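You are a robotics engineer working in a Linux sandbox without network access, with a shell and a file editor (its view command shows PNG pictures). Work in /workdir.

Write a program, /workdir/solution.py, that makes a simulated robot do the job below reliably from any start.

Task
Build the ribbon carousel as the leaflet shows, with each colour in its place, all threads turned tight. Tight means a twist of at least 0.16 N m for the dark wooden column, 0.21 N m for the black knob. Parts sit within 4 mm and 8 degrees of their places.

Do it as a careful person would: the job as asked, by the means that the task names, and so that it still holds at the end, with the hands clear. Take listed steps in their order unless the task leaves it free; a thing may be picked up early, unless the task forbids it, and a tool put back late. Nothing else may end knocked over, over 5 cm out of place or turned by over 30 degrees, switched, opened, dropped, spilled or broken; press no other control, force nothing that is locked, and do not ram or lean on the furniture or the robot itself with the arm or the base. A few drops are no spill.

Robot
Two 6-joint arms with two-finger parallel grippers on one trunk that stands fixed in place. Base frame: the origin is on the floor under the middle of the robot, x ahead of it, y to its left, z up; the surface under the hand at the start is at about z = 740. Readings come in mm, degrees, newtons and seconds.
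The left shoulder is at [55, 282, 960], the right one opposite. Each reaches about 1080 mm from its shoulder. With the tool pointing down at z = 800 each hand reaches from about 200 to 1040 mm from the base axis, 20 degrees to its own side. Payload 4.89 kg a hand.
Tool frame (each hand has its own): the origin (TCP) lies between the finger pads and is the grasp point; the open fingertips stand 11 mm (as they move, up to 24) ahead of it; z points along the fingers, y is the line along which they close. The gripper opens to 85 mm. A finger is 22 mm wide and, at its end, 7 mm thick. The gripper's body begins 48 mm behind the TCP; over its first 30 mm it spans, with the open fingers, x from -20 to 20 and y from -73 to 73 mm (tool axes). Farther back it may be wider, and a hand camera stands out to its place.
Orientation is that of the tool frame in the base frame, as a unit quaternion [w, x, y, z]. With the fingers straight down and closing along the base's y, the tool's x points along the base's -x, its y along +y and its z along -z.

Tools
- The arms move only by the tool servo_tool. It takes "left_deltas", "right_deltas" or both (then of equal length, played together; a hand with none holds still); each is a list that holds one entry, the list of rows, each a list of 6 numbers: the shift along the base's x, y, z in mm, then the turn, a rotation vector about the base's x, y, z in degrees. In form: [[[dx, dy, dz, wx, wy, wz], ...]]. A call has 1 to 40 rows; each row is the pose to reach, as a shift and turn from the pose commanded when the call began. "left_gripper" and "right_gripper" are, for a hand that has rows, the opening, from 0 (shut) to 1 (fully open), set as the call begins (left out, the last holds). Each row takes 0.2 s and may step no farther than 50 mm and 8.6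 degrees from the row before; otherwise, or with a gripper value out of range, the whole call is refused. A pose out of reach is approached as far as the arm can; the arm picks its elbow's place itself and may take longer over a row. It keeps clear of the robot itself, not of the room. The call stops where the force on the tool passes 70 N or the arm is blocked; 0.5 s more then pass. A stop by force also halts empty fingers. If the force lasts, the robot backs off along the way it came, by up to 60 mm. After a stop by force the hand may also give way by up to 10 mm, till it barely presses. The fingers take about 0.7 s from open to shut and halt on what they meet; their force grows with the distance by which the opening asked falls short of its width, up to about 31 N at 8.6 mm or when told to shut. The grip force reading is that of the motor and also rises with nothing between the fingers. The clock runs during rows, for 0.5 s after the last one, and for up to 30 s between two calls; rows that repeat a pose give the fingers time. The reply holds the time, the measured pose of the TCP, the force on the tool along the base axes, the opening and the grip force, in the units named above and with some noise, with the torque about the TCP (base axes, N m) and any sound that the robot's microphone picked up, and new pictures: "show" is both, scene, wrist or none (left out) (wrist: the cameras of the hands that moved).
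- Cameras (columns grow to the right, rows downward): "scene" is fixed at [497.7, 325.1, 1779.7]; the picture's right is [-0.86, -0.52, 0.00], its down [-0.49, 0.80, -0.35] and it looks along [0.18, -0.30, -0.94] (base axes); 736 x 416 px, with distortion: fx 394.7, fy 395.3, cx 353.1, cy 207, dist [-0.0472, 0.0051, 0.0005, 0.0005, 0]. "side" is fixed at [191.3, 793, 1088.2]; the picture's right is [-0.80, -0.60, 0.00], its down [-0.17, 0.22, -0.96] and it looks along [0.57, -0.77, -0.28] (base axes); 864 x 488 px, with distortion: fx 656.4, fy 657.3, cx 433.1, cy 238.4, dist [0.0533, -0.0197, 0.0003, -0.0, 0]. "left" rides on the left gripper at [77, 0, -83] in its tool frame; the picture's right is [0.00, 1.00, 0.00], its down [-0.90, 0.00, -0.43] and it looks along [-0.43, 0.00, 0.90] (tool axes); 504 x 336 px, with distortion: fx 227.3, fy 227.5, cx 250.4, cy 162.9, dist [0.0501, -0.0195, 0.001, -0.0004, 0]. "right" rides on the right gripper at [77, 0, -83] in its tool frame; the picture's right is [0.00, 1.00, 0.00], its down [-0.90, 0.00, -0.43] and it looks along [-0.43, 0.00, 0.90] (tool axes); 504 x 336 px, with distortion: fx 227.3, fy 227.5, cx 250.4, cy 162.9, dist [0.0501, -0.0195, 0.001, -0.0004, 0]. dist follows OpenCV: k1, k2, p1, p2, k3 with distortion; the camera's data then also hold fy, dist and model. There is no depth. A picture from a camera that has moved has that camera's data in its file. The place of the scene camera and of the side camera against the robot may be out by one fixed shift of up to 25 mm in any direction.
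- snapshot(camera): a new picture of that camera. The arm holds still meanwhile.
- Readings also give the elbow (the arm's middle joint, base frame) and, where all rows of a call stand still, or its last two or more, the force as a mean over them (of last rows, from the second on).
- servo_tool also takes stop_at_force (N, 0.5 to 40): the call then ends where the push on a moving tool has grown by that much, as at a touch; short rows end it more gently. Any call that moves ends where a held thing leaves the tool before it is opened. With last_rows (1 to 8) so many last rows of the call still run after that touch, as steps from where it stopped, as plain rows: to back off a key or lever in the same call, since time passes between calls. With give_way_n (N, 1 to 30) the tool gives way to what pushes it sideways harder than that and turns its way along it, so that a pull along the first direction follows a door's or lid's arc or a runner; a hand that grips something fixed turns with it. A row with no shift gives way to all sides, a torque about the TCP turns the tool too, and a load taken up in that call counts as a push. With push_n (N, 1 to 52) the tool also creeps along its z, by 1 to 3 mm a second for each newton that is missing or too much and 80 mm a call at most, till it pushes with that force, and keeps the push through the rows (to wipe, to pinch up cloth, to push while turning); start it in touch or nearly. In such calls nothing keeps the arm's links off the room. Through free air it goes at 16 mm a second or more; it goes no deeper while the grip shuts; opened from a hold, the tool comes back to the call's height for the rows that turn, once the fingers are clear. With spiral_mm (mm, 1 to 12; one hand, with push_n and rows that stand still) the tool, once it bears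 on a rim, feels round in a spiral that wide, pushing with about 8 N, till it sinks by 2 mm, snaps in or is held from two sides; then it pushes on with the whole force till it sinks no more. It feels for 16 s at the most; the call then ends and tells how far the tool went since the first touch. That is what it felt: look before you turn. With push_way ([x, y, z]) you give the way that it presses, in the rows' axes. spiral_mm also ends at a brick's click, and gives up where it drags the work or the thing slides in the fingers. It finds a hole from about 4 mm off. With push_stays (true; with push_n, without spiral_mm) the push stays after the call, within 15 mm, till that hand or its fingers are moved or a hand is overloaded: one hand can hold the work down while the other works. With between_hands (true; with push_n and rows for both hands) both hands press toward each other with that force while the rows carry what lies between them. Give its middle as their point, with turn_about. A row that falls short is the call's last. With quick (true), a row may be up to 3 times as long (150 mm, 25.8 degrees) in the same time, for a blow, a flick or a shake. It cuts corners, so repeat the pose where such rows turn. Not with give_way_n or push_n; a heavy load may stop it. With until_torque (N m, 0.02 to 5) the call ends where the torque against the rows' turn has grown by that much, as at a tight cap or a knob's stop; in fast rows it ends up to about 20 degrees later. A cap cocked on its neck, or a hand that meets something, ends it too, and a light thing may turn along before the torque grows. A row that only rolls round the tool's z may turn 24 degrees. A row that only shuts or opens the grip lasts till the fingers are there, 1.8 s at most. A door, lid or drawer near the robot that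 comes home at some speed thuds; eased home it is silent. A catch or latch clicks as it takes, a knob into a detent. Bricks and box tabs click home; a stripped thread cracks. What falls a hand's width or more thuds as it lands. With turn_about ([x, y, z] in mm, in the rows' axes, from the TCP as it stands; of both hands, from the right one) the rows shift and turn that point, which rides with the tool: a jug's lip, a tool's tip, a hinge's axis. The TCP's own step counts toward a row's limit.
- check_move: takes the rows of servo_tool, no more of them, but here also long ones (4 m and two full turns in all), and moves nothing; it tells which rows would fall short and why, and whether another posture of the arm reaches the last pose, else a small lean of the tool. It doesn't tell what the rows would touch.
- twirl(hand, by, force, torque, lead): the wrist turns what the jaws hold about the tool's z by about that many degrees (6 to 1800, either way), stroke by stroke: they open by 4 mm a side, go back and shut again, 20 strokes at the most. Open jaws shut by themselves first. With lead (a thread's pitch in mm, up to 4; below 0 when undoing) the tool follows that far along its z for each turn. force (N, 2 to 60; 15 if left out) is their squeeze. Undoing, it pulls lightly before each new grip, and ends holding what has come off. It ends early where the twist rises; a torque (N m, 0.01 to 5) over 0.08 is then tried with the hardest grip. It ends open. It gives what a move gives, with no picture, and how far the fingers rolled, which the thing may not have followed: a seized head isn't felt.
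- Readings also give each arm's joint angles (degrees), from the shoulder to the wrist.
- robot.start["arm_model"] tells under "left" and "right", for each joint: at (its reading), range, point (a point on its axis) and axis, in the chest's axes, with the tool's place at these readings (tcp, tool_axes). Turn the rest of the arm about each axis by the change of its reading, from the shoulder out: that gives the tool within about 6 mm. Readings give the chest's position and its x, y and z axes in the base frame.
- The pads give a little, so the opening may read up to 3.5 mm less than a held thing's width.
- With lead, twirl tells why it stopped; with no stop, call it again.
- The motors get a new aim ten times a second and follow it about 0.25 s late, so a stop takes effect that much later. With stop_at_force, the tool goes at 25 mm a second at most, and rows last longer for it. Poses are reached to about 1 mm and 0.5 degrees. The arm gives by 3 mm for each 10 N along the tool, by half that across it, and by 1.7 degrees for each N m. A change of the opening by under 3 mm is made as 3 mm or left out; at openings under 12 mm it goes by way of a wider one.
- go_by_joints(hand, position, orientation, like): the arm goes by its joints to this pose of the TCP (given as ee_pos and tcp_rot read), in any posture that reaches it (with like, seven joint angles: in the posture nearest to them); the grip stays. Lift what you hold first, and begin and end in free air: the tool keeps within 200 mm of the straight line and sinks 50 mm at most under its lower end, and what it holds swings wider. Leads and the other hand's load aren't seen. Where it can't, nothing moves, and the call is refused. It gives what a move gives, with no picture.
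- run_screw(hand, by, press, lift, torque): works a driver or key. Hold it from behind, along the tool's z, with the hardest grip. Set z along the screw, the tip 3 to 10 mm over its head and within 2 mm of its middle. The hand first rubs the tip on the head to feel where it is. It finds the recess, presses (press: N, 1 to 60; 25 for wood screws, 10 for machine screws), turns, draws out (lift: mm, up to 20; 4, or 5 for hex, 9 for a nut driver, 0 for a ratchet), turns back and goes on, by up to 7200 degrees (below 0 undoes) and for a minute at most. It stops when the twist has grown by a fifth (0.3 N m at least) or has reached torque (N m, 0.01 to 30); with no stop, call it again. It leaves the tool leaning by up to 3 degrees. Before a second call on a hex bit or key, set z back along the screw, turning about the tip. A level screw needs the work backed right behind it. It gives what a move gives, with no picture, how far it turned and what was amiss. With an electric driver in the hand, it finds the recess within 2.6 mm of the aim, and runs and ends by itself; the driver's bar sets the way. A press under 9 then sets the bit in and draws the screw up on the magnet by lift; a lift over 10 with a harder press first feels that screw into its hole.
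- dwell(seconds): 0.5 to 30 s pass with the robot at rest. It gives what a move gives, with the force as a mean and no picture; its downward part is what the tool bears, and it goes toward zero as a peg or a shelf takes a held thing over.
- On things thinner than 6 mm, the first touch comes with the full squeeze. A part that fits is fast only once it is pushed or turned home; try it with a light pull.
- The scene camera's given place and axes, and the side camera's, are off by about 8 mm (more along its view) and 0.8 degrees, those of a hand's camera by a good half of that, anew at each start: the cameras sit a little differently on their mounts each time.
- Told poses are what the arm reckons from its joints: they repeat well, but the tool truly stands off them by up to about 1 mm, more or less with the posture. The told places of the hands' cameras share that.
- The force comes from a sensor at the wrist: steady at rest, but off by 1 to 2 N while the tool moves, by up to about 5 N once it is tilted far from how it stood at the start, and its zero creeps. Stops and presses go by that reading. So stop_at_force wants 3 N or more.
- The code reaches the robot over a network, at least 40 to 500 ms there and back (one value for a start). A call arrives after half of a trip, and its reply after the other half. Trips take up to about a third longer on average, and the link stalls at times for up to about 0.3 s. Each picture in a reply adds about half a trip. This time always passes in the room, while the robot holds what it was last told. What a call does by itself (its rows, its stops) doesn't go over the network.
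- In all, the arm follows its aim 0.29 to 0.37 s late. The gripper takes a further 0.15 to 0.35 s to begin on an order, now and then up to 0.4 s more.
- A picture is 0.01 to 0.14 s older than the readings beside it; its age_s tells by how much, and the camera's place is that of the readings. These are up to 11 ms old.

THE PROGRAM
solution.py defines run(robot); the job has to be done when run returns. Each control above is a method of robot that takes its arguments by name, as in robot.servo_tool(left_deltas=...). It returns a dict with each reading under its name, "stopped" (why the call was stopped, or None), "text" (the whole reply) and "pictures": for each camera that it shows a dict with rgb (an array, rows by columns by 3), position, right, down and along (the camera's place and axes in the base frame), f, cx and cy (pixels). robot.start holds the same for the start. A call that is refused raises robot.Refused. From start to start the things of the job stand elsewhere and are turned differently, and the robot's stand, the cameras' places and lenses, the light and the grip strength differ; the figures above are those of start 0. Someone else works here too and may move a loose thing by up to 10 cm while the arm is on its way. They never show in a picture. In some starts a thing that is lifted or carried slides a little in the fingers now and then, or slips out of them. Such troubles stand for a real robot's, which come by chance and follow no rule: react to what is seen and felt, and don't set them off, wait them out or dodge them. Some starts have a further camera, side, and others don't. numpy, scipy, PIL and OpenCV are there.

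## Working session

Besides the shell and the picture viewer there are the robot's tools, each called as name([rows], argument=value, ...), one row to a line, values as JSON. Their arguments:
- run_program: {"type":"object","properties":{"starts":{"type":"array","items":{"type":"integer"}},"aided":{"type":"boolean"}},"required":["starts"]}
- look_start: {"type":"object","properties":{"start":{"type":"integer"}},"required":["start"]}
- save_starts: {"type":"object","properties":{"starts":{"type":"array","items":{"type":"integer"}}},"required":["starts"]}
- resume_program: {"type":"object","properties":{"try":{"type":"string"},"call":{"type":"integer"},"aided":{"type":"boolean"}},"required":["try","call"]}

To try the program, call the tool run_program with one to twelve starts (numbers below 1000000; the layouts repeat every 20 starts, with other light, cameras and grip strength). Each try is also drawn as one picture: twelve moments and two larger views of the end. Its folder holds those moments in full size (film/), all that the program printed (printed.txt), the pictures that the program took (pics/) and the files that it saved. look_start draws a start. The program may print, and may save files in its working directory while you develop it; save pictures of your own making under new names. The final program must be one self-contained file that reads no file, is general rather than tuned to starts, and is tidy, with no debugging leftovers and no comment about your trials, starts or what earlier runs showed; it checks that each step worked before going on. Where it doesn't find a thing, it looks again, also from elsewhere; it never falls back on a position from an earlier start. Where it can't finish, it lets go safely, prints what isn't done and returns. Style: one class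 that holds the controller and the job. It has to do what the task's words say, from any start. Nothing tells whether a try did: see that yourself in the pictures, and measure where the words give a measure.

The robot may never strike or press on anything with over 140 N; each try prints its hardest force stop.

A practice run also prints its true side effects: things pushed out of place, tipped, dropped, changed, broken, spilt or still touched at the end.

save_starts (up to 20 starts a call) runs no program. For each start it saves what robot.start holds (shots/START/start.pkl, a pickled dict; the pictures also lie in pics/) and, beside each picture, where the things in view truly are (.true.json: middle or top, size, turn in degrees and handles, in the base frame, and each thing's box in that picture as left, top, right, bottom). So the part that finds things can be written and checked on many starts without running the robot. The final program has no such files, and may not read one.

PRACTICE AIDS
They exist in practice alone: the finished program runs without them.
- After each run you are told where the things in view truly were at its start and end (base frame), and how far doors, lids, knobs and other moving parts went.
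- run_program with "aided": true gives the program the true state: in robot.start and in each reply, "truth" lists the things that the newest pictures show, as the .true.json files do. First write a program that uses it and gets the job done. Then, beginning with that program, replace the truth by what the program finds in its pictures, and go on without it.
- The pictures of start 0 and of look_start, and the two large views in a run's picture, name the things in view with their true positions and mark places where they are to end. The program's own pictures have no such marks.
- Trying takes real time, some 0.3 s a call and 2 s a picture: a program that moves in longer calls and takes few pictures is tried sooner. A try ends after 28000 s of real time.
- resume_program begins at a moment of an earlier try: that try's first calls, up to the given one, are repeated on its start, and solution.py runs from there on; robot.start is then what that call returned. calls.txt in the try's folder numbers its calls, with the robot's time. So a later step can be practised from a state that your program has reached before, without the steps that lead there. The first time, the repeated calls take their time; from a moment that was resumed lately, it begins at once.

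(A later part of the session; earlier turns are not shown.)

```bash
cd /workdir; cat dev/p3_vision.py
```

```text
# Vision: a colour search for where a thing lies, then a fit of its edges.

def table_white(rgb):
    pixels = rgb[::3, ::3].reshape(-1, 3).astype(float)
    bright = pixels.max(1)
    plain = (pixels.min(1) > 0.78 * bright) & (bright >= np.percentile(bright, 60))
    return np.median(pixels[plain] if plain.any() else pixels, 0)


def develop(view, white):
    """Prepares a picture: hue, saturation and brightness, and channels that favour colour edges."""
    rgb = cv2.GaussianBlur((view.rgb / white).astype(np.float32), (0, 0), 0.7)
    view.hsv = cv2.split(cv2.cvtColor(rgb, cv2.COLOR_RGB2HSV))
    view.tones = rgb @ np.float32([[0.3, 1.2, 0.6], [0.3, -1.2, 0.6], [0.3, 0, -1.2]])
    view.maps = {}
    view.free = np.ones(rgb.shape[:2], np.float32)
    for part in gripper(round(view.opening))[:-2]:
        corners = project(view, apply(view.tool, np.maximum(part.points, (-99, -99, -60))))
        cv2.fillConvexPoly(view.free, cv2.convexHull(corners.astype(np.int32)), 0)
    view.free = cv2.erode(view.free, np.ones((9, 9)), borderValue=0)


def paint_map(view, paint):
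    if paint not in view.maps:
        hue, span, sat_low, sat_high, low, high = PAINTS[paint]
        h, s, v = view.hsv
        margins = ((span - np.abs(wrap(h - hue))) / (0.4 * span), np.minimum(s - sat_low, sat_high - s) / 0.08,
                   np.minimum(v - low, high - v) / 0.1)
        view.maps[paint] = np.clip(np.min(margins, 0) + 0.5, 0, 1).astype(np.float32)
    return view.maps[paint]


def probe_scores(probes, places, axes, views, round_thing):
    """How well each of many poses agrees with the colours in the views, up to about 1."""
    total, count = np.zeros(len(places)), np.zeros(len(places))
    for view in views:
        rot = axes
        if round_thing:
            side = unit(np.cross(axes[:, :, 2], view.camera[:3, 3] - places))
            rot = np.stack([np.cross(side, axes[:, :, 2]), side, axes[:, :, 2]], -1)
        score, seen = np.zeros(len(places)), []
        for paint, weight, points in probes:
            pixels = project(view, places[:, None] + points @ rot.transpose(0, 2, 1))
            free = sample(view.free, pixels)
            score += weight * (sample(paint_map(view, paint), pixels) * free).sum(1) / (free.sum(1) + 0.2)
            seen.append(free.mean(1))
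        share = np.clip(np.mean(seen, 0) * 2.5 - 1.25, 0, 1)
        total += share * score
        count += share
    return total / (count + 0.4) / sum(w for _, w, _ in probes if w > 0)


def search(shape, views, area, level, lying=False, most=4):
    """The likeliest distinct poses of a shape that rests at about this level, with their scores."""
    round_thing = hasattr(shape, 'lying')
    probes = shape.lying if lying else shape.probes
    step = float(np.clip(shape.radius / 6, 2.5, 7))
    cells = np.stack(np.meshgrid(np.arange(*area[0], step), np.arange(*area[1], step), [level]), -1).reshape(-1, 3)
    if lying:
        turns = [spun(a) @ turn((0, 90, 0)) for a in range(0, 360, 6 if shape.height > 60 else 15)]
        cells, middle = cells + UP * shape.radius, shape.height / 2
    else:
        turns, middle = [spun(a) for a in getattr(shape, 'headings', [0])], 0
    first = [(probes[0][0], 1, probes[0][2] * (1, 1, 0) if lying else probes[0][2])]
    rough = probe_scores(first if round_thing else probes[:2], cells, np.tile(turns[0], (len(cells), 1, 1)), views, False)
    if not round_thing and shape.radius < 80:
        rough = probe_scores([(probes[0][0], 1, circle(13, 9, 6))], cells, np.tile(turns[0], (len(cells), 1, 1)), views, False)
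    cells = cells[np.argsort(-rough)[:min(int((rough > 0.2).sum()), 90000 // len(turns))]]
    axes = np.tile(turns, (len(cells), 1, 1))
    centres = np.repeat(cells, len(turns), 0)
    places = centres - middle * axes[:, :, 2]
    scores = probe_scores(probes, places, axes, views, round_thing) if len(cells) else np.zeros(0)
    found = []
    while len(found) < most and len(scores) and scores.max() > 0.2:
        best = scores.argmax()
        found.append((float(scores[best]), pose(places[best], axes[best])))
        scores[norm(centres - centres[best], axis=1) < max(shape.radius, 30)] = 0
    return found


def crossing(part, points, eye):
    """Where the lines from the points (at 0) to the eye (at 1) enter and leave a lump."""
    depth = points @ part.planes[:, :3].T + part.planes[:, 3]
    slope = part.planes[:, :3] @ eye + part.planes[:, 3] - depth
    at = -depth / np.where(np.abs(slope) < 1e-9, 1e-9, slope)
    return np.where(slope < 0, at, -9).max(1), np.where(slope >= 0, at, 9).min(1)


def hidden(points, eye, lumps):
    result = np.zeros(len(points), bool)
    for part in lumps:
        enter, leave = crossing(part, points, eye)
        result |= (leave > np.maximum(enter, 0.006) + 0.002) & (enter < 1)
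    return result


def outline(view, shape, at, others):
    """The edges of a shape that a view should show: points, outward ways in the picture, paints."""
    eye = apply(inv(at), view.camera[:3, 3])
    curves = []
    for part in shape.lumps:
        order = cv2.convexHull(project(view, apply(at, part.points)).astype(np.float32), returnPoints=False)
        curves.append((part.points[order[:, 0]], part.paint, 1, part))
    for r in shape.rings:
        if unit(eye - r.centre)[2] * r.facing > 0.25:
            curves.append((circle(r.radius, 0, 48, r.centre), r.paint, -1 if r.hollow else 1, None))
    edges = []
    for corners, paint, outward, part in curves:
        corners = np.vstack([corners, corners[:1]])
        pixels = project(view, apply(at, corners))
        steps = np.diff(pixels, axis=0)
        run = np.r_[0, np.cumsum(norm(steps, axis=1))]
        marks = np.linspace(0, run[-1], int(np.clip(run[-1] / 2.5, 10, 140)), endpoint=False) + 0.01
        points = np.stack([np.interp(marks, run, corners[:, k]) for k in range(3)], 1)
        sense = np.sign(np.sum(pixels[:-1, 0] * steps[:, 1] - pixels[:-1, 1] * steps[:, 0])) * outward
        ways = unit(steps[np.clip(np.searchsorted(run, marks) - 1, 0, len(steps) - 1)])[:, ::-1] * (sense, -sense)
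        keep = in_picture(view, project(view, apply(at, points)), 5)
        if part:
            keep &= points[:, 2] > part.shade
        for other in shape.lumps:
            if other is not part and keep.any():
                enter, leave = crossing(other, points, eye)
                merges = part is not None and other.paint == paint
                keep &= ~(leave > (enter if merges else np.maximum(enter, 0.006)) + 0.0005)
        edges.append((points[keep], ways[keep], np.full(keep.sum(), paint)))
    points, ways, paints = (np.concatenate(column) for column in zip(*edges))
    keep = np.ones(len(points), bool)
    for lumps, where in [(gripper(round(view.opening))[:-2], view.tool)] + others:
        keep &= ~hidden(apply(inv(where) @ at, points), apply(inv(where), view.camera[:3, 3]), lumps)
    return points[keep], ways[keep], paints[keep]


def find_edges(view, pixels, ways, paints, reach):
    """For each expected edge, how far along its way the true one lies, and how clear it is."""
    steps = np.arange(-reach - 3, reach + 3.1, 0.5)
    lines = pixels[:, None] + ways[:, None] * steps[None, :, None]
    tones = sample(view.tones, lines)
    member = np.zeros(lines.shape[:2])
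    for paint in set(paints):
        member[paints == paint] = sample(paint_map(view, paint), lines[paints == paint])
    rise = norm(tones[:, 2:] - tones[:, :-2], axis=2)
    slope = rise[:, 5:-5]
    peak = (slope >= rise[:, 4:-6]) & (slope > rise[:, 6:-4])
    inside = np.max([member[:, k:k - 12] for k in range(4)], 0)
    outside = np.mean([member[:, k:member.shape[1] + k - 12] for k in range(9, 13)], 0)
    clarity = peak * slope / (slope + 0.04) * (0.25 + 0.75 * inside) * (1 - 0.6 * outside)
    best = np.argmax(clarity * np.exp(-0.7 * (steps[6:-6] / reach) ** 2), 1)
    rows = np.arange(len(pixels))
    before, here, after = (rise[rows, best + k] for k in (4, 5, 6))
    fine = np.clip(0.25 * (after - before) / np.maximum(2 * here - before - after, 1e-6), -0.3, 0.3)
    return steps[6:-6][best] + fine, clarity[rows, best]


def nudge(values):
    return pose(values[:3], turn(values[3:]))


def fit(shape, start, views, slack, frame=None, others=(), reaches=(7, 4, 2.5, 2), calibrate=False):
    """Moves a shape till its edges lie on those in the views.

    slack gives how far it may be expected to shift (mm) and turn (degrees) along the axes of frame.
    With calibrate, the camera's seat on the hand is corrected as well.
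    """
    frame = shifted(start, start[:3, 2] * shape.height / 2) if frame is None else frame
    spread = np.r_[slack, (4, 4, 4, 0.7, 0.7, 0.7) if calibrate else np.zeros(6)]
    loose = spread > 0
    cameras = [view.camera for view in views]

    def state(scaled):
        values = np.zeros(12)
        values[loose] = scaled * spread[loose]
        return frame @ nudge(values[:6]) @ inv(frame) @ start, nudge(values[6:])

    def misses(scaled):
        at, seat = state(scaled)
        return [((project(view, apply(at, points), camera @ seat) - goals) * ways).sum(1)
                for view, camera, (points, ways, goals, _) in zip(views, cameras, marks)]

    def errors(scaled):
        return np.r_[np.concatenate(misses(scaled)) * weights, scaled]

    scaled = np.zeros(loose.sum())
    for reach in reaches:
        at, seat = state(scaled)
        marks = []
        for view, camera in zip(views, cameras):
            view.camera = camera @ seat
            points, ways, paints = outline(view, shape, at, list(others))
            pixels = project(view, apply(at, points))
            offsets, clarity = find_edges(view, pixels, ways, paints, reach)
            marks.append((points, ways, pixels + ways * offsets[:, None], clarity))
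        clarity = np.concatenate([mark[3] for mark in marks])
        for tolerance in (reach, reach / 2, reach / 4):
            weights = np.sqrt(clarity) / (1 + (np.concatenate(misses(scaled)) / tolerance) ** 2) / max(1, reach / 2.5)
            now = errors(scaled)
            slopes = np.stack([(errors(scaled + 1e-3 * e) - now) / 1e-3 for e in np.eye(len(scaled))], 1)
            scaled = scaled - np.linalg.lstsq(slopes, now, rcond=None)[0]
    at, seat = state(scaled)
    for view, camera in zip(views, cameras):
        view.camera = camera @ seat
    agree = [np.minimum(mark[3] / 0.35, 1) * (np.abs(miss) < 1.2) for mark, miss in zip(marks, misses(scaled))]
    return Record(pose=at, seat=seat, support=sum(a.sum() for a in agree) / (len(clarity) + 5),
                  supports=[a.sum() / (len(a) + 5) for a in agree], count=len(clarity),
                  marks=marks, misses=misses(scaled))


def shaded_end(view, shape, at):
    """How far a held rod's top, dark between the pads, lies beyond where it is expected along its axis."""
    far_side = -unit(apply(inv(at), view.camera[:3, 3]) * (1, 1, 0)) * (shape.radius - 1)
    beyond = np.arange(-20, 20.1, 0.5)
    brightness = sample(view.hsv[2], project(view, apply(at, far_side + np.outer(shape.height + beyond, UP))))
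    steps = (brightness[6:] - brightness[:-6]) / (brightness[6:] + 0.2)
    return beyond[3 + steps.argmax()] if steps.max() > 0.25 else 0.0
```

```bash
cd /workdir; sed -n 1,420p dev/p4_job.py
```

```text
# The job.

SAFE_HEIGHT = 902.0
WORK_AREA = ((370, 1020), (-600, 680))
THREAD_LEAD = 1.25
STROKE_YAW = 130.0
SPINDLE_TOP = 142.0
STUD_TOP = 145.0
SLANT = 35
TRIES = 8

# The leaflet's order. Sockets are named by their bearing from the one opposite the name plate.
BACK, LEFT, RIGHT = 0, 120, -120
STACKING = (('blue', RIGHT), ('red', LEFT), ('purple', BACK), ('orange', RIGHT), ('teal', LEFT),
            ('yellow', BACK), ('green', RIGHT), ('pink', LEFT))


def thing(name, kind, shape, at=None, **more):
    return Record(name=name, kind=kind, shape=shape, skin=skin(shape.lumps), pose=at, mounted=None, **more)


def build_plan():
    """The parts in their order. Heights are those of a part's underside over the foot's.

    place: where it ends; entry: where it first meets its peg or hole; rest: how far it goes by being lowered;
    pinch, width: where the pads take it; pegs: what it goes onto; tight: the least twist of its thread.
    """
    def part(name, kind, shape, place, entry, pinch, width, pegs=(), rest=None, tight=None):
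        return thing(name, kind, shape, place=np.array(place, float), entry=entry, rest=rest or place[2], pegs=pegs,
                     pinch=np.array(pinch, float), width=width, tight=tight, offered=False, done=False)

    column = part('dark wooden column', 'column', column_shape(), 20 * UP, 36, 87 * UP, 25.5, rest=25, tight=0.16)
    spindles = {socket: part(f'{name} spindle', 'spindle', spindle_shape(), SOCKET_RADIUS * heading(socket) + 20 * UP,
                             36, 104 * UP, 10) for name, socket in (('back', BACK), ('left', LEFT), ('right', RIGHT))}
    plan = [column, *spindles.values()]
    levels = dict.fromkeys(spindles, 36)
    for colour, socket in STACKING:
        height = SPOOL_HEIGHTS[colour]
        plan.append(part(f'{colour} spool', 'spool', spool_shape(colour),
                         SOCKET_RADIUS * heading(socket) + levels[socket] * UP, SPINDLE_TOP,
                         max(height - 6, 16.5) * UP, 48, [spindles[socket]]))
        levels[socket] += height
    plan.append(part('cover', 'cover', cover_shape(), 125 * UP, STUD_TOP, (30, 0, 6), 26, plan[:4]))
    plan.append(part('black knob', 'knob', knob_shape(), 134 * UP, STUD_TOP, 18 * UP, 31.5, [column], 141, 0.21))
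    return plan


class RibbonCarousel:
    """Builds the carousel. A step that fails raises RuntimeError, and its part is then begun anew."""

    def __init__(self, robot):
        self.robot = robot
        self.left, self.right = self.hands = [Record(name=name, side=side, load=None, held=None, white=None)
                                              for name, side in (('left', 1), ('right', -1))]
        self.read(robot.start)
        for hand in self.hands:
            picture = robot.start['pictures'][hand.name]
            hand.aim = hand.tool
            hand.seat = pose((picture['position'] - hand.tool[:3, 3]) @ self.camera_axes(picture))
            hand.shoulder = np.add(robot.start['chest position'], robot.start['arm_model'][hand.name]['point'][0])
        self.foot = thing('foot', 'foot', foot_shape())
        self.parts = build_plan()
        self.fixtures, self.spots = [], []

    # Moving

    def read(self, reply):
        for hand in self.hands:
            w, x, y, z = reply[f'{hand.name}_tcp_rot']
            hand.tool = pose(reply[f'{hand.name}_ee_pos'], Rotation.from_quat([x, y, z, w]).as_matrix())
            hand.opening = reply[f'{hand.name}_opening']
            hand.twist = reply[f'{hand.name}_wrist_torque'][2]

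    def drive(self, hand, rows, opening=None, **options):
        """Plays rows and keeps track of the commanded pose, from which the next rows will count."""
        options[f'{hand.name}_deltas'] = [np.round(rows, 3).tolist()]
        if opening is not None:
            options[f'{hand.name}_gripper'] = float(np.clip(opening / 85, 0, 1))
        reply = self.robot.servo_tool(**options)
        self.read(reply)
        aim = pose(hand.aim[:3, 3] + rows[-1][:3], turn(rows[-1][3:]) @ hand.aim[:3, :3])
        lag, askew = (hand.tool - aim)[:3, 3], turn_vector(hand.tool[:3, :3] @ aim[:3, :3].T)
        hand.astray = bool(reply['stopped']) or norm(lag) > 1.3 or norm(askew) > 0.7
        hand.aim = hand.tool if hand.astray else pose(aim[:3, 3] + lag / 4, turn(askew / 4) @ aim[:3, :3])
        if hand.load and hand.opening < hand.load.width - 5:
            part, hand.load = hand.load, None
            part.pose = shifted(part.pose, (hand.tool @ hand.held - part.pose)[:3, 3] * (1, 1, 0))
            raise RuntimeError(f'the {part.name} left the fingers')
        return reply

    def stay(self, hand, opening=None, **options):
        return self.drive(hand, np.zeros((1, 6)), opening, **options)

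    def go(self, hand, goal, opening=None, pace=45):
        """Moves straight through free air."""
        (yaw, lean), (goal_yaw, goal_lean) = yaw_and_lean(hand.aim[:3, :3]), yaw_and_lean(goal[:3, :3])
        shift = (goal - hand.aim)[:3, 3]
        sweep = abs(goal_yaw - yaw) + norm(goal_lean - lean)
        if sweep > 165:
            middle = tool_axes((yaw + goal_yaw) / 2, (lean + goal_lean) / 2)
            self.go(hand, pose(hand.aim[:3, 3] + shift / 2, middle), opening, pace)
            return self.go(hand, goal, None, pace)
        count = int(max(norm(shift) / pace, sweep / 8)) + 1
        rows = [np.r_[shift * t, turn_vector(tool_axes(yaw + (goal_yaw - yaw) * t, lean + (goal_lean - lean) * t)
                                             @ hand.aim[:3, :3].T)] for t in np.arange(1, count + 1) / count]
        self.drive(hand, rows, opening)
        if norm((goal - hand.tool)[:3, 3]) > 15:
            raise RuntimeError(f'the {hand.name} hand did not get where it should')

    def reach(self, hand, goal):
        self.go(hand, goal)
        if hand.astray:
            self.go(hand, goal)

    def feel(self, hand, stages, force=3.5):
        """Goes through stages of (TCP place, mm a row) till the hand meets something; tells whether it did."""
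        path = [hand.aim[:3, 3]]
        for place, pace in stages:
            path += list(np.linspace(path[-1], place, int(norm(place - path[-1]) / pace) + 2)[1:])
        rows = np.hstack([path[1:] - path[0], np.zeros((len(path) - 1, 3))])
        return bool(self.drive(hand, rows, stop_at_force=force)['stopped'])

    def roll(self, hand, angle, sink=0.0, rate=23, **options):
        count = int(abs(angle) / rate) + 1
        return self.drive(hand, np.outer(np.arange(1, count + 1) / count, (0, 0, -sink, 0, 0, angle)), **options)

    def raised(self, tool, part=None, held=None):
        """The pose, raised if need be till the hand and the part in it pass above everything."""
        points = [piece.points for piece in gripper(20)] + ([apply(held, part.skin)] if part else [])
        return shifted(tool, UP * max(0, SAFE_HEIGHT - apply(tool, np.vstack(points))[:, 2].min()))

    def travel(self, hand, goal, opening=None):
        """Goes up, across above everything, and down."""
        start, end = (self.raised(m, hand.load, hand.held) for m in (hand.aim, goal))
        if start[2, 3] > hand.aim[2, 3] + 3:
            self.go(hand, start)
        self.go(hand, end, opening)
        if end[2, 3] > goal[2, 3] + 0.1:
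            self.go(hand, goal)

    def back_out(self, hand, opening):
        """Opens and draws back along the fingers."""
        hand.load = None
        self.stay(hand, opening)
        self.go(hand, shifted(hand.aim, -40 * hand.aim[:3, 2]), pace=20)

    def park(self, hand):
        """Puts down what the hand still holds and takes it out of the way."""
        if hand.load:
            attitude = (hand.tool @ hand.held)[:3, :3]
            if hand.held[2, 2] < -0.7:
                attitude = swing(attitude[:, 2], UP) @ attitude
            self.set_down(hand, [rot @ attitude for rot in upright_ways(20)])
        goal = pose((560, 400 * hand.side, 1040), DOWN)
        if norm((goal - hand.tool)[:3, 3]) > 20:
            self.travel(hand, goal, 85)

    def other(self, hand):
        return self.left if hand is self.right else self.right

    def use(self, hand):
        self.park(self.other(hand))
        return hand

    # Looking

    @staticmethod
    def camera_axes(picture):
        return Rotation.from_matrix(np.array([picture[key] for key in ('right', 'down', 'along')]).T).as_matrix()

    def look(self, hand):
        picture = self.stay(hand, show='wrist')['pictures'][hand.name]
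        view = Record(rgb=picture['rgb'], focal=np.array([picture['f'], picture['fy']]), dist=picture['dist'],
                      centre=np.array([picture['cx'], picture['cy']]), tool=hand.tool, opening=hand.opening,
                      camera=pose(hand.tool[:3, 3], self.camera_axes(picture)) @ hand.seat)
        develop(view, table_white(view.rgb) if hand.white is None else hand.white)
        return view

    def look_from(self, hand, tool, point):
        """Looks at a point from about this pose, but at a safe height and within reach."""
        for _ in range(2):
            tool = brought_in_reach(hand, self.raised(tool, hand.load, hand.held), point)
        self.travel(hand, tool, None if hand.load else 85)
        return self.look(hand)

    def look_down(self, hand, point, yaw, back=0, aside=0, height=0):
        """Looks with the camera above a point, or so far behind and beside it."""
        place = point + (CAMERA_OFFSET - back) * heading(yaw) + aside * heading(yaw + 90)
        return self.look_from(hand, pose((*place[:2], height), tool_axes(yaw)), point)

    def overview(self, hand, x, y):
        return self.look_from(hand, pose((x, y, 1065), tool_axes(0, (0, 15, 0))), (x - 100, y, TABLE))

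    def survey(self, hand, y):
        return [self.overview(hand, x, y) for x in (520, 680, 830)]

    def standing(self, but=None):
        """All that is known to stand on the table."""
        away = (self.left.load, self.right.load, but)
        return [t for t in (self.foot, *self.parts, *self.fixtures)
                if t.pose is not None and not any(t is other for other in away)]

    def screens(self, part, at):
        """What may hide a part from the camera."""
        near = [t for t in self.standing(part) if norm((t.pose - at)[:2, 3]) < 200 and t.kind not in ('foot', 'leaflet')]
        loads = [(hand.load.shape.lumps, hand.tool @ hand.held) for hand in self.hands
                 if hand.load and hand.load is not part]
        return [(t.shape.lumps, t.pose) for t in near] + loads

    def refine(self, part, start, views):
        """Fits a loose part; quality tells how well both its edges and its colours agree."""
        shape, lying = part.shape, tilt(start) > 50
        lean = 2 if part.kind == 'knob' or part.kind in ('spindle', 'column') and not lying else 8
        spin = 8 if lying or part.kind == 'cover' else 0
        others = self.screens(part, start)
        found = fit(shape, start, views, (6, 6, 5, lean, lean, spin), pose(centre(shape, start)), others)
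        if lying:
            found.pose = on_its_side(found.pose)
        elif tilt(found.pose) < (2.5 if part.kind == 'cover' else 4.5):
            level = swing(found.pose[:3, 2], UP) @ found.pose[:3, :3]
            start = centred(shape, centre(shape, found.pose), level)
            found = fit(shape, start, views, (3, 3, 3, 0, 0, spin), None, others, (2.5, 2))
        colours = probe_scores(shape.lying if lying else shape.probes, found.pose[None, :3, 3],
                               found.pose[None, :3, :3], views, hasattr(shape, 'lying'))[0]
        found.quality = colours * found.support
        return found

    def make_out(self, part, start, views):
        """Like refine, but the knob, which looks much the same however it lies, is tried in every attitude."""
        if part.kind != 'knob':
            return self.refine(part, start, views)
        starts = [centred(part.shape, centre(part.shape, start), rot)
                  for rot in [np.eye(3), *lying_ways(range(0, 360, 30))]]
        return max((self.refine(part, way, views) for way in starts), key=lambda found: found.support)

    def recognise(self, part, views, area):
        """Searches the views for a loose part, standing or lying, and notes its pose, or None."""
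        shape = part.shape
        starts = search(shape, views, area, TABLE + 5)
        starts += search(shape, views, area, TABLE + 16) if part.kind == 'cover' else search(
            shape, views, area, TABLE + 3, lying=True, most=2)
        taken = [centre(t.shape, t.pose) for t in self.standing(part) if t.kind == part.kind]
        taken += [self.foot.pose[:3, 3] + 10 * UP] * (part.kind == 'cover')
        best, part.pose = 0.25, None
        for score, start in sorted(starts, key=lambda s: -s[0]):
            if score < best or any(norm(centre(shape, start) - other) < max(20, shape.radius) for other in taken):
                continue
            found = self.make_out(part, start, views)
            if found.quality > best:
                best, part.pose = found.quality, found.pose
        return part.pose is not None

    def hunt(self, part):
        first = self.hand_for(part)
        for hand, y in product((first, self.other(first)), (330, 40)):
            if self.recognise(part, self.survey(self.use(hand), y * hand.side), WORK_AREA):
                return
        raise RuntimeError(f'the {part.name} is nowhere to be seen')

    def locate(self, part):
        """Looks at a loose part from two sides, following it if it has moved. Gives the hand and its views."""
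        for _ in range(4):
            if part.pose is None:
                self.hunt(part)
            hand = self.use(self.hand_for(part))
            middle = centre(part.shape, part.pose)
            height = middle[2] + part.shape.height / 2 + 80
            inward = -hand.side * np.clip(abs(middle[1]) - 345, 0, 55)
            views = [self.look_down(hand, middle, 0, 45, inward + aside, height) for aside in (-55, 55)]
            found = self.make_out(part, part.pose, views)
            if found.quality > 0.4 and min(found.supports) > 0.4:
                part.pose = found.pose
                return hand, views
            if self.recognise(part, views, around(middle)) and norm(centre(part.shape, part.pose) - middle) < 25:
                return hand, views
        raise RuntimeError(f'the {part.name} could not be made out')

    def set_foot(self, at):
        self.foot.pose = at
        for part in self.parts:
            if part.mounted is not None:
                part.pose = at @ part.mounted

    def fit_foot(self, views, start):
        self.set_foot(start)
        return fit(self.foot.shape, start, views, (6, 6, 0, 0, 0, 3), None, self.screens(self.foot, start))

    def track_foot(self, views):
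        """Measures the foot anew; tells whether it was found."""
        old = self.foot.pose
        found = self.fit_foot(views, old)
        if found.support < 0.6:
            for _, start in search(self.foot.shape, views, around(old[:3, 3]), TABLE, most=2):
                turned_by = wrap(bearing(start[:3, 0]) - bearing(old[:3, 0]), 120)
                for spin in (0, turned_by):
                    other = self.fit_foot(views, pose(start[:3, 3], spun(spin) @ old[:3, :3]))
                    found = max(found, other, key=lambda f: f.support)
        self.set_foot(found.pose if found.support > 0.5 else old)
        return found.support > 0.5

    def look_at_foot(self, hand, yaw):
        for height, back in ((1000, 50), (1000, 50), (1100, 60), (1060, 0)):
            aim = self.foot.pose[:3, 3]
            view = self.look_down(hand, aim, yaw, back, 0, height)
            if self.track_foot([view]) and norm(self.foot.pose[:3, 3] - aim) < 25:
                return view
        raise RuntimeError('the foot could not be made out')

    def calibrate(self, hand):
        """Finds how the camera sits on the hand by looking at the foot while the wrist rolls."""
        middle = self.foot.pose[:3, 3]
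        views = []
        for yaw, height in ((0, 260), (-120, 260), (-120, 120), (0, 120), (120, 120), (120, 260)):
            self.go(hand, brought_in_reach(hand, pose(middle + height * UP, tool_axes(yaw)), middle), 85)
            views.append(self.look(hand))
        found = fit(self.foot.shape, self.foot.pose, views, (10, 10, 0, 0, 0, 5), None, (), (14, 8, 4, 2.5, 2), True)
        if min(found.supports) < 0.6:
            return None
        hand.seat = hand.seat @ found.seat
        choices = np.array([spun(a) @ found.pose[:3, :3] for a in (0, 120, 240)])
        plate = probe_scores(self.foot.shape.probes, np.tile(found.pose[:3, 3], (3, 1)), choices, views, False)
        self.foot.pose = pose(found.pose[:3, 3], choices[plate.argmax()])
        return found.seat

    def get_bearings(self):
        """Finds the foot, calibrates each hand's camera on it, and finds that hand's parts."""
        for hand in self.hands:
            self.use(hand)
            views = self.survey(hand, 300 * hand.side)
            hand.white = np.mean([table_white(view.rgb) for view in views], 0)
            for y in (0, 100, -100):
                overview = [self.overview(hand, 680, y)]
                feet = search(self.foot.shape, overview, WORK_AREA, TABLE, most=1)
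                if feet:
                    self.foot.pose = self.fit_foot(overview, feet[0][1]).pose
                    correction = self.calibrate(hand)
                    if correction is not None:
                        break
            else:
                raise RuntimeError('the foot could not be found')
            for view in views:
                view.camera = view.camera @ correction
                develop(view, hand.white)
            for part in self.parts:
                if self.hand_for(part) is hand and self.recognise(part, views, WORK_AREA):
                    self.note_spot(part)
        leaflet = np.array([(170 + 0.6 * z, y, z) for y in range(-240, 241, 15) for z in range(0, 280, 15)])
        self.fixtures.append(Record(kind='leaflet', skin=leaflet, pose=pose(self.foot.pose[:3, 3])))

    def note_spot(self, part):
        """Remembers where a part stood as a spot to set things on, and its holder as an obstacle."""
        if tilt(part.pose) < 1 and part.kind != 'knob':
            self.spots.append(part.pose[:3, 3])
            if part.kind in ('spindle', 'cover'):
                profile = [(12, 0), (12, 16)] if part.kind == 'spindle' else [(19, -10), (19, 0)]
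                self.fixtures.append(thing('holder', 'holder', Record(lumps=[turned(profile, None)]), part.pose))

    def hand_for(self, part):
        holders = [hand for hand in self.hands if hand.load is part]
        if holders:
            return holders[0]
        if part.pose is not None and abs(part.pose[1, 3]) > 200:
            return self.left if part.pose[1, 3] > 0 else self.right
        return self.left if part.kind == 'spool' else self.right

    # Taking and carrying

    def obstacles(self, but):
        return np.vstack([apply(t.pose, t.skin) for t in self.standing(but)])

    def choose(self, hand, part, options, least=-1.0):
        """The best of some ways to hold a part, each with its pose at, its grip, an opening and a merit.

        The best has most room and least turn; those that the arm can't take or lift from are left out.
        """
        points = self.obstacles(part)
        best, best_merit = None, -np.inf
        for option in options:
            tool = option.at @ option.grip
            yaw, lean = yaw_and_lean(tool[:3, :3])
            wrist = tool[:3, 3] - WRIST_LENGTH * tool[:3, 2]
            merit = option.merit - 0.02 * abs(yaw)
            if (merit + 10 <= best_merit or abs(yaw) > 125 or norm(lean) > 62 or swings_out(hand, tool)
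                    or wrist[2] < 1000 and norm((wrist - self.foot.pose[:3, 3])[:2]) < 230
                    or apply(tool, gripper(20)[-1].points)[:, 2].min() < TABLE + 12
                    or not (in_reach(hand, tool) and in_reach(hand, self.raised(tool, part, inv(option.grip))))):
                continue
            room = clearance(tool, option.opening, points)
            if room > least and room + merit > best_merit:
                best, best_merit = option, room + merit
        return best

    def grips(self, part, at, spins, pitches):
        return [Record(at=at, grip=grip_on(part, spin, pitch), opening=part.width + gap,
                       merit=0.2 * gap - 0.5 * abs(pitch)) for pitch in pitches for spin in spins for gap in (16, 9)]

    def seatings(self, part, grip):
        """The ways to hold a part where it is let go on the foot.

        A spool is let go where the palm nears the spindle's tip, and slides the rest of the way.
        """
        height = part.rest
        if part.kind == 'spool':
            height = max(height, SPINDLE_TOP - 42 + 20 * abs(grip[2, 0]) - grip[2, 3])
        return [Record(at=self.foot.pose @ pose((*part.place[:2], height), spun(spin)), spin=spin, grip=grip,
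                       opening=part.width + 11, merit=0) for spin in range(0, 360, 120 if part.kind == 'cover' else 15)]

    def take(self, hand, part, views, option):
        """Grips a part, looking at it again on the way down, and lifts it."""
        if option is None:
            raise RuntimeError(f'the {part.name} is out of reach')

        def grip_and_hover():
            grip = part.pose @ option.grip
            floor = min(apply(part.pose, part.skin)[:, 2].min(), TABLE + 6) + 1.5
            lowest = min(apply(grip, finger.points)[:, 2].min() for finger in gripper(round(part.width))[:5:4])
            grip = shifted(grip, UP * max(0, floor - lowest))
            nearest = apply(inv(grip) @ part.pose, part.skin)[:, 2].min()
```

```bash
cd /workdir; sed -n 421,900p dev/p4_job.py; cat dev/p9_dev.py dev/mk.sh
```

```text
            return grip, shifted(grip, grip[:3, 2] * max(nearest - 42, -70))

        self.travel(hand, grip_and_hover()[1], option.opening)
        found = self.refine(part, part.pose, views + [self.look(hand)])
        if found.supports[-1] < min(0.5, 0.7 * found.support):
            raise RuntimeError(f'the {part.name} has moved')
        part.pose = found.pose
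        grip, hover = grip_and_hover()
        self.reach(hand, hover)
        self.feel(hand, [(grip[:3, 3], 8)], 4)
        check = fit(part.shape, part.pose, [self.look(hand)], (3, 3, 0, 0, 0, 0), pose(centre(part.shape, part.pose)),
                    self.screens(part, part.pose))
        if norm((grip - hand.tool)[:3, 3]) > 4 or check.support < 0.3 or norm((check.pose - part.pose)[:3, 3]) > 4:
            self.go(hand, hover, pace=15)
            raise RuntimeError(f'the fingers did not get round the {part.name}')
        self.close_on(hand, part, option.opening)
        hand.load, hand.held = part, squared(part, inv(hand.tool) @ part.pose)
        self.go(hand, shifted(hand.aim, 30 * UP), pace=12)

    def close_on(self, hand, part, opening):
        self.stay(hand, 0)
        if abs(hand.opening - part.width) > 4:
            self.back_out(hand, opening)
            raise RuntimeError(f'the fingers missed the {part.name}')

    def spots_for(self, hand):
        """Spots on a hand's side with their merits: level ones among the parts, else any beside the foot."""
        own = [spot for spot in self.spots if (spot - self.foot.pose[:3, 3])[1] * hand.side > 0]
        spots = [((a + b) / 2, 2 * (a is b)) for a, b in combinations_with_replacement(own, 2)]
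        beside = product((-110, -50, 10, 70), (170 * hand.side, 250 * hand.side), [0])
        return spots + [(self.foot.pose[:3, 3] + shift, -20) for shift in beside]

    def set_down(self, hand, attitudes, to_slant=False):
        """Puts the load on a free spot in one of some attitudes, or else back where it was.

        With to_slant, it prefers a spot where a slanted grip has room.
        """
        part = hand.load
        points = self.obstacles(part)
        poses = [(part.pose, -50)]
        for (spot, merit), rot in product(self.spots_for(hand), attitudes):
            body = (part.skin - centre(part.shape, pose())) @ rot.T
            middle = np.r_[spot[:2], TABLE + 6 - body[:, 2].min()]
            at = centred(part.shape, middle, rot)
            gap = norm((points - middle)[:, :2], axis=1).min() - norm(body[:, :2], axis=1).max()
            if gap > 8:
                roomy = to_slant and self.choose(hand, part, self.grips(part, at, [0], [SLANT]), 8) is not None
                poses.append((at, merit + min(gap, 30) / 5 + 30 * roomy))
        option = self.choose(hand, part, [Record(at=at, grip=inv(hand.held), opening=part.width + 11, merit=merit)
                                          for at, merit in poses])
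        if option is None:
            raise RuntimeError(f'there is no room to put the {part.name} down')
        tool = option.at @ option.grip
        self.travel(hand, shifted(tool, 12 * UP))
        self.feel(hand, [(tool[:3, 3] - 14 * UP, 1.5)])
        part.pose = hand.tool @ hand.held
        self.back_out(hand, part.width + 16)

    def stand_up(self, hand, part, views):
        """One step with a part that lies on its side: takes it aslant and rights it, or first turns it for that."""
        if part.kind in ('spool', 'spindle') and part.pose[0, 2] < 0:
            part.pose = on_its_side(end_for_end(part.shape, part.pose))
        option = self.choose(hand, part, self.grips(part, part.pose, [0], [SLANT]), 5)
        if option:
            self.take(hand, part, views, option)
            if part.kind != 'spindle':
                self.measure_load(hand, self.look(hand))
                self.set_down(hand, upright_ways(20))
        else:
            self.take(hand, part, views, self.choose(hand, part, self.grips(part, part.pose, (0, 180), (90, -90))))
            lying = lying_ways(range(-60, 61, 20))
            self.set_down(hand, lying + [rot @ spun(180) for rot in lying], True)

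    def fetch(self, part):
        """Takes a part in a grip with which the arm can also mount it, and tells with which hand.

        A tilt of the knob doesn't show well, so it is first put down on a level spot.
        """
        level = part.kind != 'knob'
        for _ in range(5):
            hand, views = self.locate(part)
            if tilt(part.pose) > 50:
                self.stand_up(hand, part, views)
            else:
                pitches = [pitch for pitch in (0, 12, 24, SLANT)
                           if self.choose(hand, part, self.seatings(part, grip_on(part, 0, pitch)), 2)]
                spins = range(0, 360, 120 if part.kind == 'cover' else 15)
                grips = self.grips(part, part.pose, spins, pitches or [0])
                self.take(hand, part, views, self.choose(hand, part, grips))
                if not level:
                    self.set_down(hand, upright_ways(20))
            if hand.load:
                return hand
            level = True
        raise RuntimeError(f'the {part.name} would not stand up')

    def measure_load(self, hand, view):
        """Measures how the load sits in the fingers now, where it may have slid or swivelled."""
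        part, pads = hand.load, view.tool @ pose(PAD_OFFSET * UP)
        at, slides = view.tool @ hand.held, (0, 5, -5, 10, 16)
        swivels = [0] if part.kind == 'knob' else (0, -7, 7, -15, 15)
        if part.kind == 'spindle':
            at, slides = at @ pose(UP * shaded_end(view, part.shape, at)), [0]
        slack = dict(spool=(2, 0.3, 3, 0.3, 3, 0), cover=(2, 0.5, 3, 0.5, 3, 0.7), spindle=(0.7, 0.3, 0.2, 0.3, 1, 0),
                     column=(0.7, 0.3, 4, 0.3, 1, 0), knob=(0.3, 0.3, 3, 0, 0, 0))[part.kind]
        plumb = pose(pads[:3, 3], swing(pads[:3, 2], -UP) @ pads[:3, :3])
        best = None
        for swivel, slide in product(swivels, slides):
            start = shifted(pads @ nudge((0, 0, 0, 0, swivel, 0)) @ inv(pads) @ at, -slide * UP)
            found = fit(part.shape, start, [view], slack, plumb)
            if best is None or found.support > best.support + 0.04:
                best = found
            if best.support > 0.85:
                break
        if best.support > 0.4:
            hand.held = inv(view.tool) @ best.pose

    # Mounting

    def peg_tip(self, hand, peg, yaw):
        """Looks straight down on a spindle or on the column's stud and tells where its tip is."""
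        tip = UP * peg.shape.height
        view = self.look_down(hand, apply(peg.pose, tip), yaw, 0, 0, 945)
        found = fit(peg.shape, peg.pose, [view], (2, 2, 0, 0, 0, 0), None, self.screens(peg, peg.pose), (4, 2.5, 2))
        return apply(found.pose if found.support > 0.4 else peg.pose, tip)

    def insert(self, hand, part):
        """Carries the load over the foot and lowers it into its place."""
        for _ in range(3):
            option = self.choose(hand, part, self.seatings(part, inv(hand.held)))
            if option is None:
                break
            yaw = yaw_and_lean((option.at @ option.grip)[:3, :3])[0]
            self.measure_load(hand, self.look_at_foot(hand, yaw))
            tips = [self.peg_tip(hand, peg, yaw) for peg in part.pegs]
            ahead = bearing(self.foot.pose[:3, 0])
            askew = sum(wrap(bearing(tip - tips[0]) - ahead, 120) / 3 for tip in tips[1:])

            def entry():
                mouth = tips[0] if tips else apply(self.foot.pose, part.place)
                return pose((*mouth[:2], TABLE + part.entry), spun(ahead + askew + option.spin))

            self.travel(hand, shifted(entry(), 8 * UP) @ inv(hand.held))
            close = self.look(hand)
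            self.measure_load(hand, close)
            if not tips:
                self.track_foot([close])
            part.offered = True
            if self.lower(hand, part, entry(), self.seatings(part, inv(hand.held))[0].at[:3, 3]):
                return self.back_out(hand, option.opening)
            self.go(hand, shifted(hand.aim, 25 * UP), pace=10)
        if part.kind in ('column', 'spool', 'knob'):
            self.set_down(hand, upright_ways(20))
        raise RuntimeError(f'the {part.name} would not go into its place')

    def lower(self, hand, part, entry, end):
        """Lowers the load from above its entry pose to its end place; tells whether it went in."""
        def down_to(*stages, force=3.5):
            self.feel(hand, [(place - hand.tool[:3, :3] @ hand.held[:3, 3], pace) for place, pace in stages], force)

        def place():
            return (hand.tool @ hand.held)[:3, 3]

        mouth, depth = entry[:3, 3], entry[2, 3] - end[2]
        self.reach(hand, shifted(entry, 4 * UP) @ inv(hand.held))
        down_to((mouth - min(depth + 2, 8) * UP, 1))
        caught = place()[2] > mouth[2] - min(depth / 2, 6.5)
        if part.kind == 'cover':
            self.measure_load(hand, self.look(hand))
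            if caught or tilt(hand.tool @ hand.held) > 2.5:
                return False
        elif caught:
            self.drive(hand, np.zeros((3, 6)), push_n=5, spiral_mm=3, push_way=[0, 0, -1])
            self.measure_load(hand, self.look(hand))
            if place()[2] > mouth[2] - min(depth / 2, 4):
                return False
        if part.kind == 'spool':
            down_to((np.r_[end[:2], max(place()[2] - 12, end[2] + 3)], 4), (end + 3 * UP, 15), (end - 2 * UP, 1.5), force=5)
        elif place()[2] > end[2] + 1.5:
            down_to((np.r_[place()[:2] if caught else mouth[:2], end[2] - 2], 2), force=5)
        return place()[2] < mouth[2] - min(depth / 2, 10)

    def confirm(self, hand, part, highest):
        """Tells whether a part is seen in its place, with its underside no higher than this, and notes where it is."""
        yaw = yaw_and_lean(hand.tool[:3, :3])[0]
        lowest, lean = part.place[2], 3 if part.kind in ('spool', 'cover') else 0.5
        expected = pose((*part.place[:2], (lowest + highest) / 2))
        part.mounted = None
        for aside in (0, 50, -50):
            view = self.look_down(hand, apply(self.foot.pose, part.place), yaw, 45, aside, 950)
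            part.pose = self.foot.pose @ expected
            self.track_foot([view])
            start = self.foot.pose @ expected
            found = fit(part.shape, start, [view], (1, 1, 4, lean, lean, 3 * (part.kind == 'cover')), None,
                        self.screens(part, start))
            seen = inv(self.foot.pose) @ found.pose
            if (found.support > 0.45 and lowest - 3 < seen[2, 3] < highest + 3 and tilt(seen) < 4
                    and norm((seen[:3, 3] - part.place)[:2]) < 3.5):
                part.mounted = pose((*(seen[:2, 3] if part.kind == 'spool' else part.place[:2]), lowest))
                self.set_foot(self.foot.pose)
                return True
        part.pose = found.pose
        return False

    def steady_twist(self, hand):
        readings = []
        for _ in range(3):
            self.stay(hand)
            readings.append(hand.twist)
        return np.mean(readings)

    def screw_down(self, hand, part):
        """Turns a part down its thread, stroke by stroke, and then tight by the wrist's torque."""
        opening, travel = part.width + 11, part.rest - part.place[2]

        def grip(sunk):
            return pose(self.foot.pose[:3, 3] + UP * (part.rest - sunk + part.pinch[2] + PAD_OFFSET), tool_axes(STROKE_YAW))

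        if not in_reach(hand, grip(-10)):
            hand = self.use(self.other(hand))
            self.look_at_foot(hand, 0)
        self.travel(hand, grip(-32), opening)
        self.reach(hand, grip(-32))
        if self.feel(hand, [(grip(0)[:3, 3], 8)], 4):
            self.back_out(hand, opening)
            raise RuntimeError(f'the fingers did not get round the {part.name}')
        zero = self.steady_twist(hand)
        turned_by, twists = 0.0, None
        while turned_by < 360 * (travel / THREAD_LEAD + 3):
            self.close_on(hand, part, opening)
            yaw = STROKE_YAW
            while yaw > 10 - STROKE_YAW:
                if twists is None:
                    angle = STROKE_YAW + yaw
                    if self.roll(hand, -angle, angle / 360 * THREAD_LEAD, 12, until_torque=0.1)['stopped']:
                        twists = []
                else:
                    twists.append(self.steady_twist(hand) - zero)
                    if twists[-1] > 1.45 * part.tight or len(twists) > 12:
                        self.back_out(hand, opening)
                        if max(twists) < 1.15 * part.tight:
                            raise RuntimeError(f'the {part.name} did not come tight')
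                        return
                    angle = np.clip((1.45 * part.tight - twists[-1]) / 0.022, 1.5, 6)
                    self.roll(hand, -angle, 0.4 * (len(twists) < 6), 3)
                    if len(twists) > 3 and max(twists) < 0.06:
                        twists = None
                now = yaw_and_lean(hand.tool[:3, :3])[0]
                turned_by, yaw = turned_by + yaw - now, now
            self.stay(hand, opening)
            sunk = min(travel, turned_by / 360 * THREAD_LEAD)
            self.roll(hand, STROKE_YAW - yaw, (hand.aim - grip(sunk))[2, 3])
        self.back_out(hand, opening)
        raise RuntimeError(f'the {part.name} turns without coming tight')

    def mount(self, part):
        hand = self.use(self.hand_for(part))
        if hand.load or not (part.offered and self.confirm(hand, part, part.rest)):
            if not hand.load:
                part.offered = False
                hand = self.fetch(part)
            self.insert(hand, part)
            if not self.confirm(hand, part, part.rest):
                raise RuntimeError(f'the {part.name} does not sit in its place')
        if part.tight:
            self.screw_down(hand, part)
            if not self.confirm(hand, part, part.place[2]):
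                raise RuntimeError(f'the {part.name} has not gone all the way down')

    def attempt(self, step, *arguments, tries=TRIES):
        """Runs a step till it works; tells whether it did."""
        for _ in range(tries):
            try:
                step(*arguments)
                return True
            except (RuntimeError, self.robot.Refused) as trouble:
                print(f'Trouble: {trouble}.')
        return False

    def run(self):
        if self.attempt(self.get_bearings, tries=2):
            for part in self.parts:
                part.done = self.attempt(self.mount, part)
                if not part.done:
                    break
        for hand in self.hands:
            self.attempt(self.park, hand, tries=2)
        missing = [part.name for part in self.parts if not part.done]
        print('Not done: ' + ', '.join(missing) + '.' if missing else 'The carousel is built.')


def run(robot):
    RibbonCarousel(robot).run()


import pickle, time, sys
np.set_printoptions(precision=2, suppress=True, linewidth=200)
_fit = fit
FITS = []
def fit(shape, start, views, *a, **k):
    r = _fit(shape, start, views, *a, **k)
    f = sys._getframe(1); FITS.append((f.f_code.co_name, [getattr(v, 'no', -1) for v in views], start, r.pose, round(r.support, 2), r.count))
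    return r
class Dev(RibbonCarousel):
    def __init__(s, robot):
        s.views = []; s.calls = []; s.ev = []; s.truth = []; s.stage = ''; s.t = 0; s.opts = {}; s.states = {}
        super().__init__(robot)
    def drive(s, hand, rows, opening=None, **o):
        s.opts = dict(o, row=np.array(rows[-1]), aim=hand.aim)
        return super().drive(hand, rows, opening, **o)
    def read(s, r):
        super().read(r); s.t = r['time_s']; s.truth = r.get('truth', [])
        f = sys._getframe(1); names = []
        while f and len(names) < 7:
            n = f.f_code.co_name; f = f.f_back
            if n not in ('read', 'drive') and n not in names[-1:]: names.append(n)
        s.calls.append((s.stage, ['read'] + names, dict({k: v for k, v in r.items() if k not in ('pictures', 'text', 'arm_model')}, opts=s.opts)))
        for k in r:
            if 'sound' in k or 'out of reach' in k or 'spiral' in k or 'heard' in k: s.log('NOTE', k, str(r[k])[:150])
    def look(s, hand):
        v = super().look(hand); v.no = len(s.views); f = sys._getframe(1)
        while f.f_code.co_name in ('look_down', 'look_from', '<listcomp>'): f = f.f_back
        v.fr = f.f_code.co_name
        s.views.append(dict(v={k: x for k, x in vars(v).items() if k not in ('hsv', 'tones', 'maps', 'free')}, hand=hand.name, white=hand.white, seat=hand.seat, stage=s.stage, truth=s.truth, call=len(s.calls) - 1,
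                            load=hand.load and hand.load.name, held=hand.held, poses={t.name: t.pose for t in (s.foot, *s.parts)}))
        return v
    def log(s, *a): s.ev.append('%4.0f c%d %s: ' % (s.t, len(s.calls) - 1, s.stage) + ' '.join(str(np.round(x, 2)) if isinstance(x, (float, np.ndarray)) else str(x) for x in a))
    def state(s):
        return pickle.dumps({k: getattr(s, k) for k in ('left', 'right', 'hands', 'foot', 'parts', 'fixtures', 'spots')})
    def mount(s, part):
        s.stage = part.name; s.states[len(s.calls) - 1] = s.state(); s.log('begin')
        try: super().mount(part)
        except Exception as e: s.log('TROUBLE', e); raise
    def take(s, hand, part, views, option):
        if option: s.log('take', 'yaw/lean', *yaw_and_lean((part.pose @ option.grip)[:3, :3]), 'pitch', 180 - tilt(option.grip), 'open', option.opening, 'at', part.pose[:3, 3], 'tilt', tilt(part.pose))
        super().take(hand, part, views, option)
    def set_down(s, hand, *a, **k):
        p = hand.load; super().set_down(hand, *a, **k); s.log('set_down', p.pose[:3, 3], p.pose[:3, 2])
    def peg_tip(s, hand, peg, yaw):
        r = super().peg_tip(hand, peg, yaw)
        s.log('tip', peg.name, (r - apply(s.foot.pose, peg.place))[:2], FITS[-1][4:]); return r
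    def measure_load(s, hand, view):
        old = hand.held; n = len(FITS); super().measure_load(hand, view); sh = hand.load.shape
        d = centre(sh, hand.held) - centre(sh, old); a = turn_vector(hand.held[:3, :3] @ old[:3, :3].T)
        if norm(d) > 1.2 or norm(a) > 1.5 or hand.held is old: s.log('load moved', d, a, max(f[4] for f in FITS[n:]), 'view', view.no)
    def lower(s, hand, part, entry, end):
        n = len(s.calls); r = super().lower(hand, part, entry, end); at = hand.tool @ hand.held
        s.log('lower', r, 'spiral' * any('spiral_mm' in c[2]['opts'] for c in s.calls[n:]), 'off', at[:3, 3] - end, 'tilt', tilt(at), 'yaw', yaw_and_lean(hand.tool[:3, :3])[0])
        return r
    def confirm(s, hand, part, highest):
        n = len(FITS); r = super().confirm(hand, part, highest)
        for f in FITS[n:]:
            if f[0] == 'confirm': s.log('confirm', r, (inv(s.foot.pose) @ f[3])[:3, 3] - part.place, 'tilt', tilt(f[3]), f[4:], 'foot', [g[4] for g in FITS[n:] if g[0] == 'fit_foot'][:3], s.foot.pose[:2, 3], bearing(s.foot.pose[:3, 0]))
        return r
    def steady_twist(s, hand):
        r = super().steady_twist(hand); s.log('twist', float(yaw_and_lean(hand.tool[:3, :3])[0]), float(r), 'Fz', s.calls[-1][2][hand.name + '_force'][2]); return r
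    def dump(s):
        pickle.dump(dict(views=s.views, calls=s.calls, fits=FITS, states=s.states), open('log.pkl', 'wb')); open('events.txt', 'w').write('\n'.join(s.ev) + '\n')
def run(robot):
    d = Dev(robot)
    try: d.run()
    finally: d.dump()
#!/bin/sh
cd /workdir/dev; cat p1_geo.py p2_shapes.py p3_vision.py p4_job.py "$@" > ../solution.py; python -m py_compile ../solution.py; python -m pyflakes ../solution.py 2>/dev/null; wc -l ../solution.py
```

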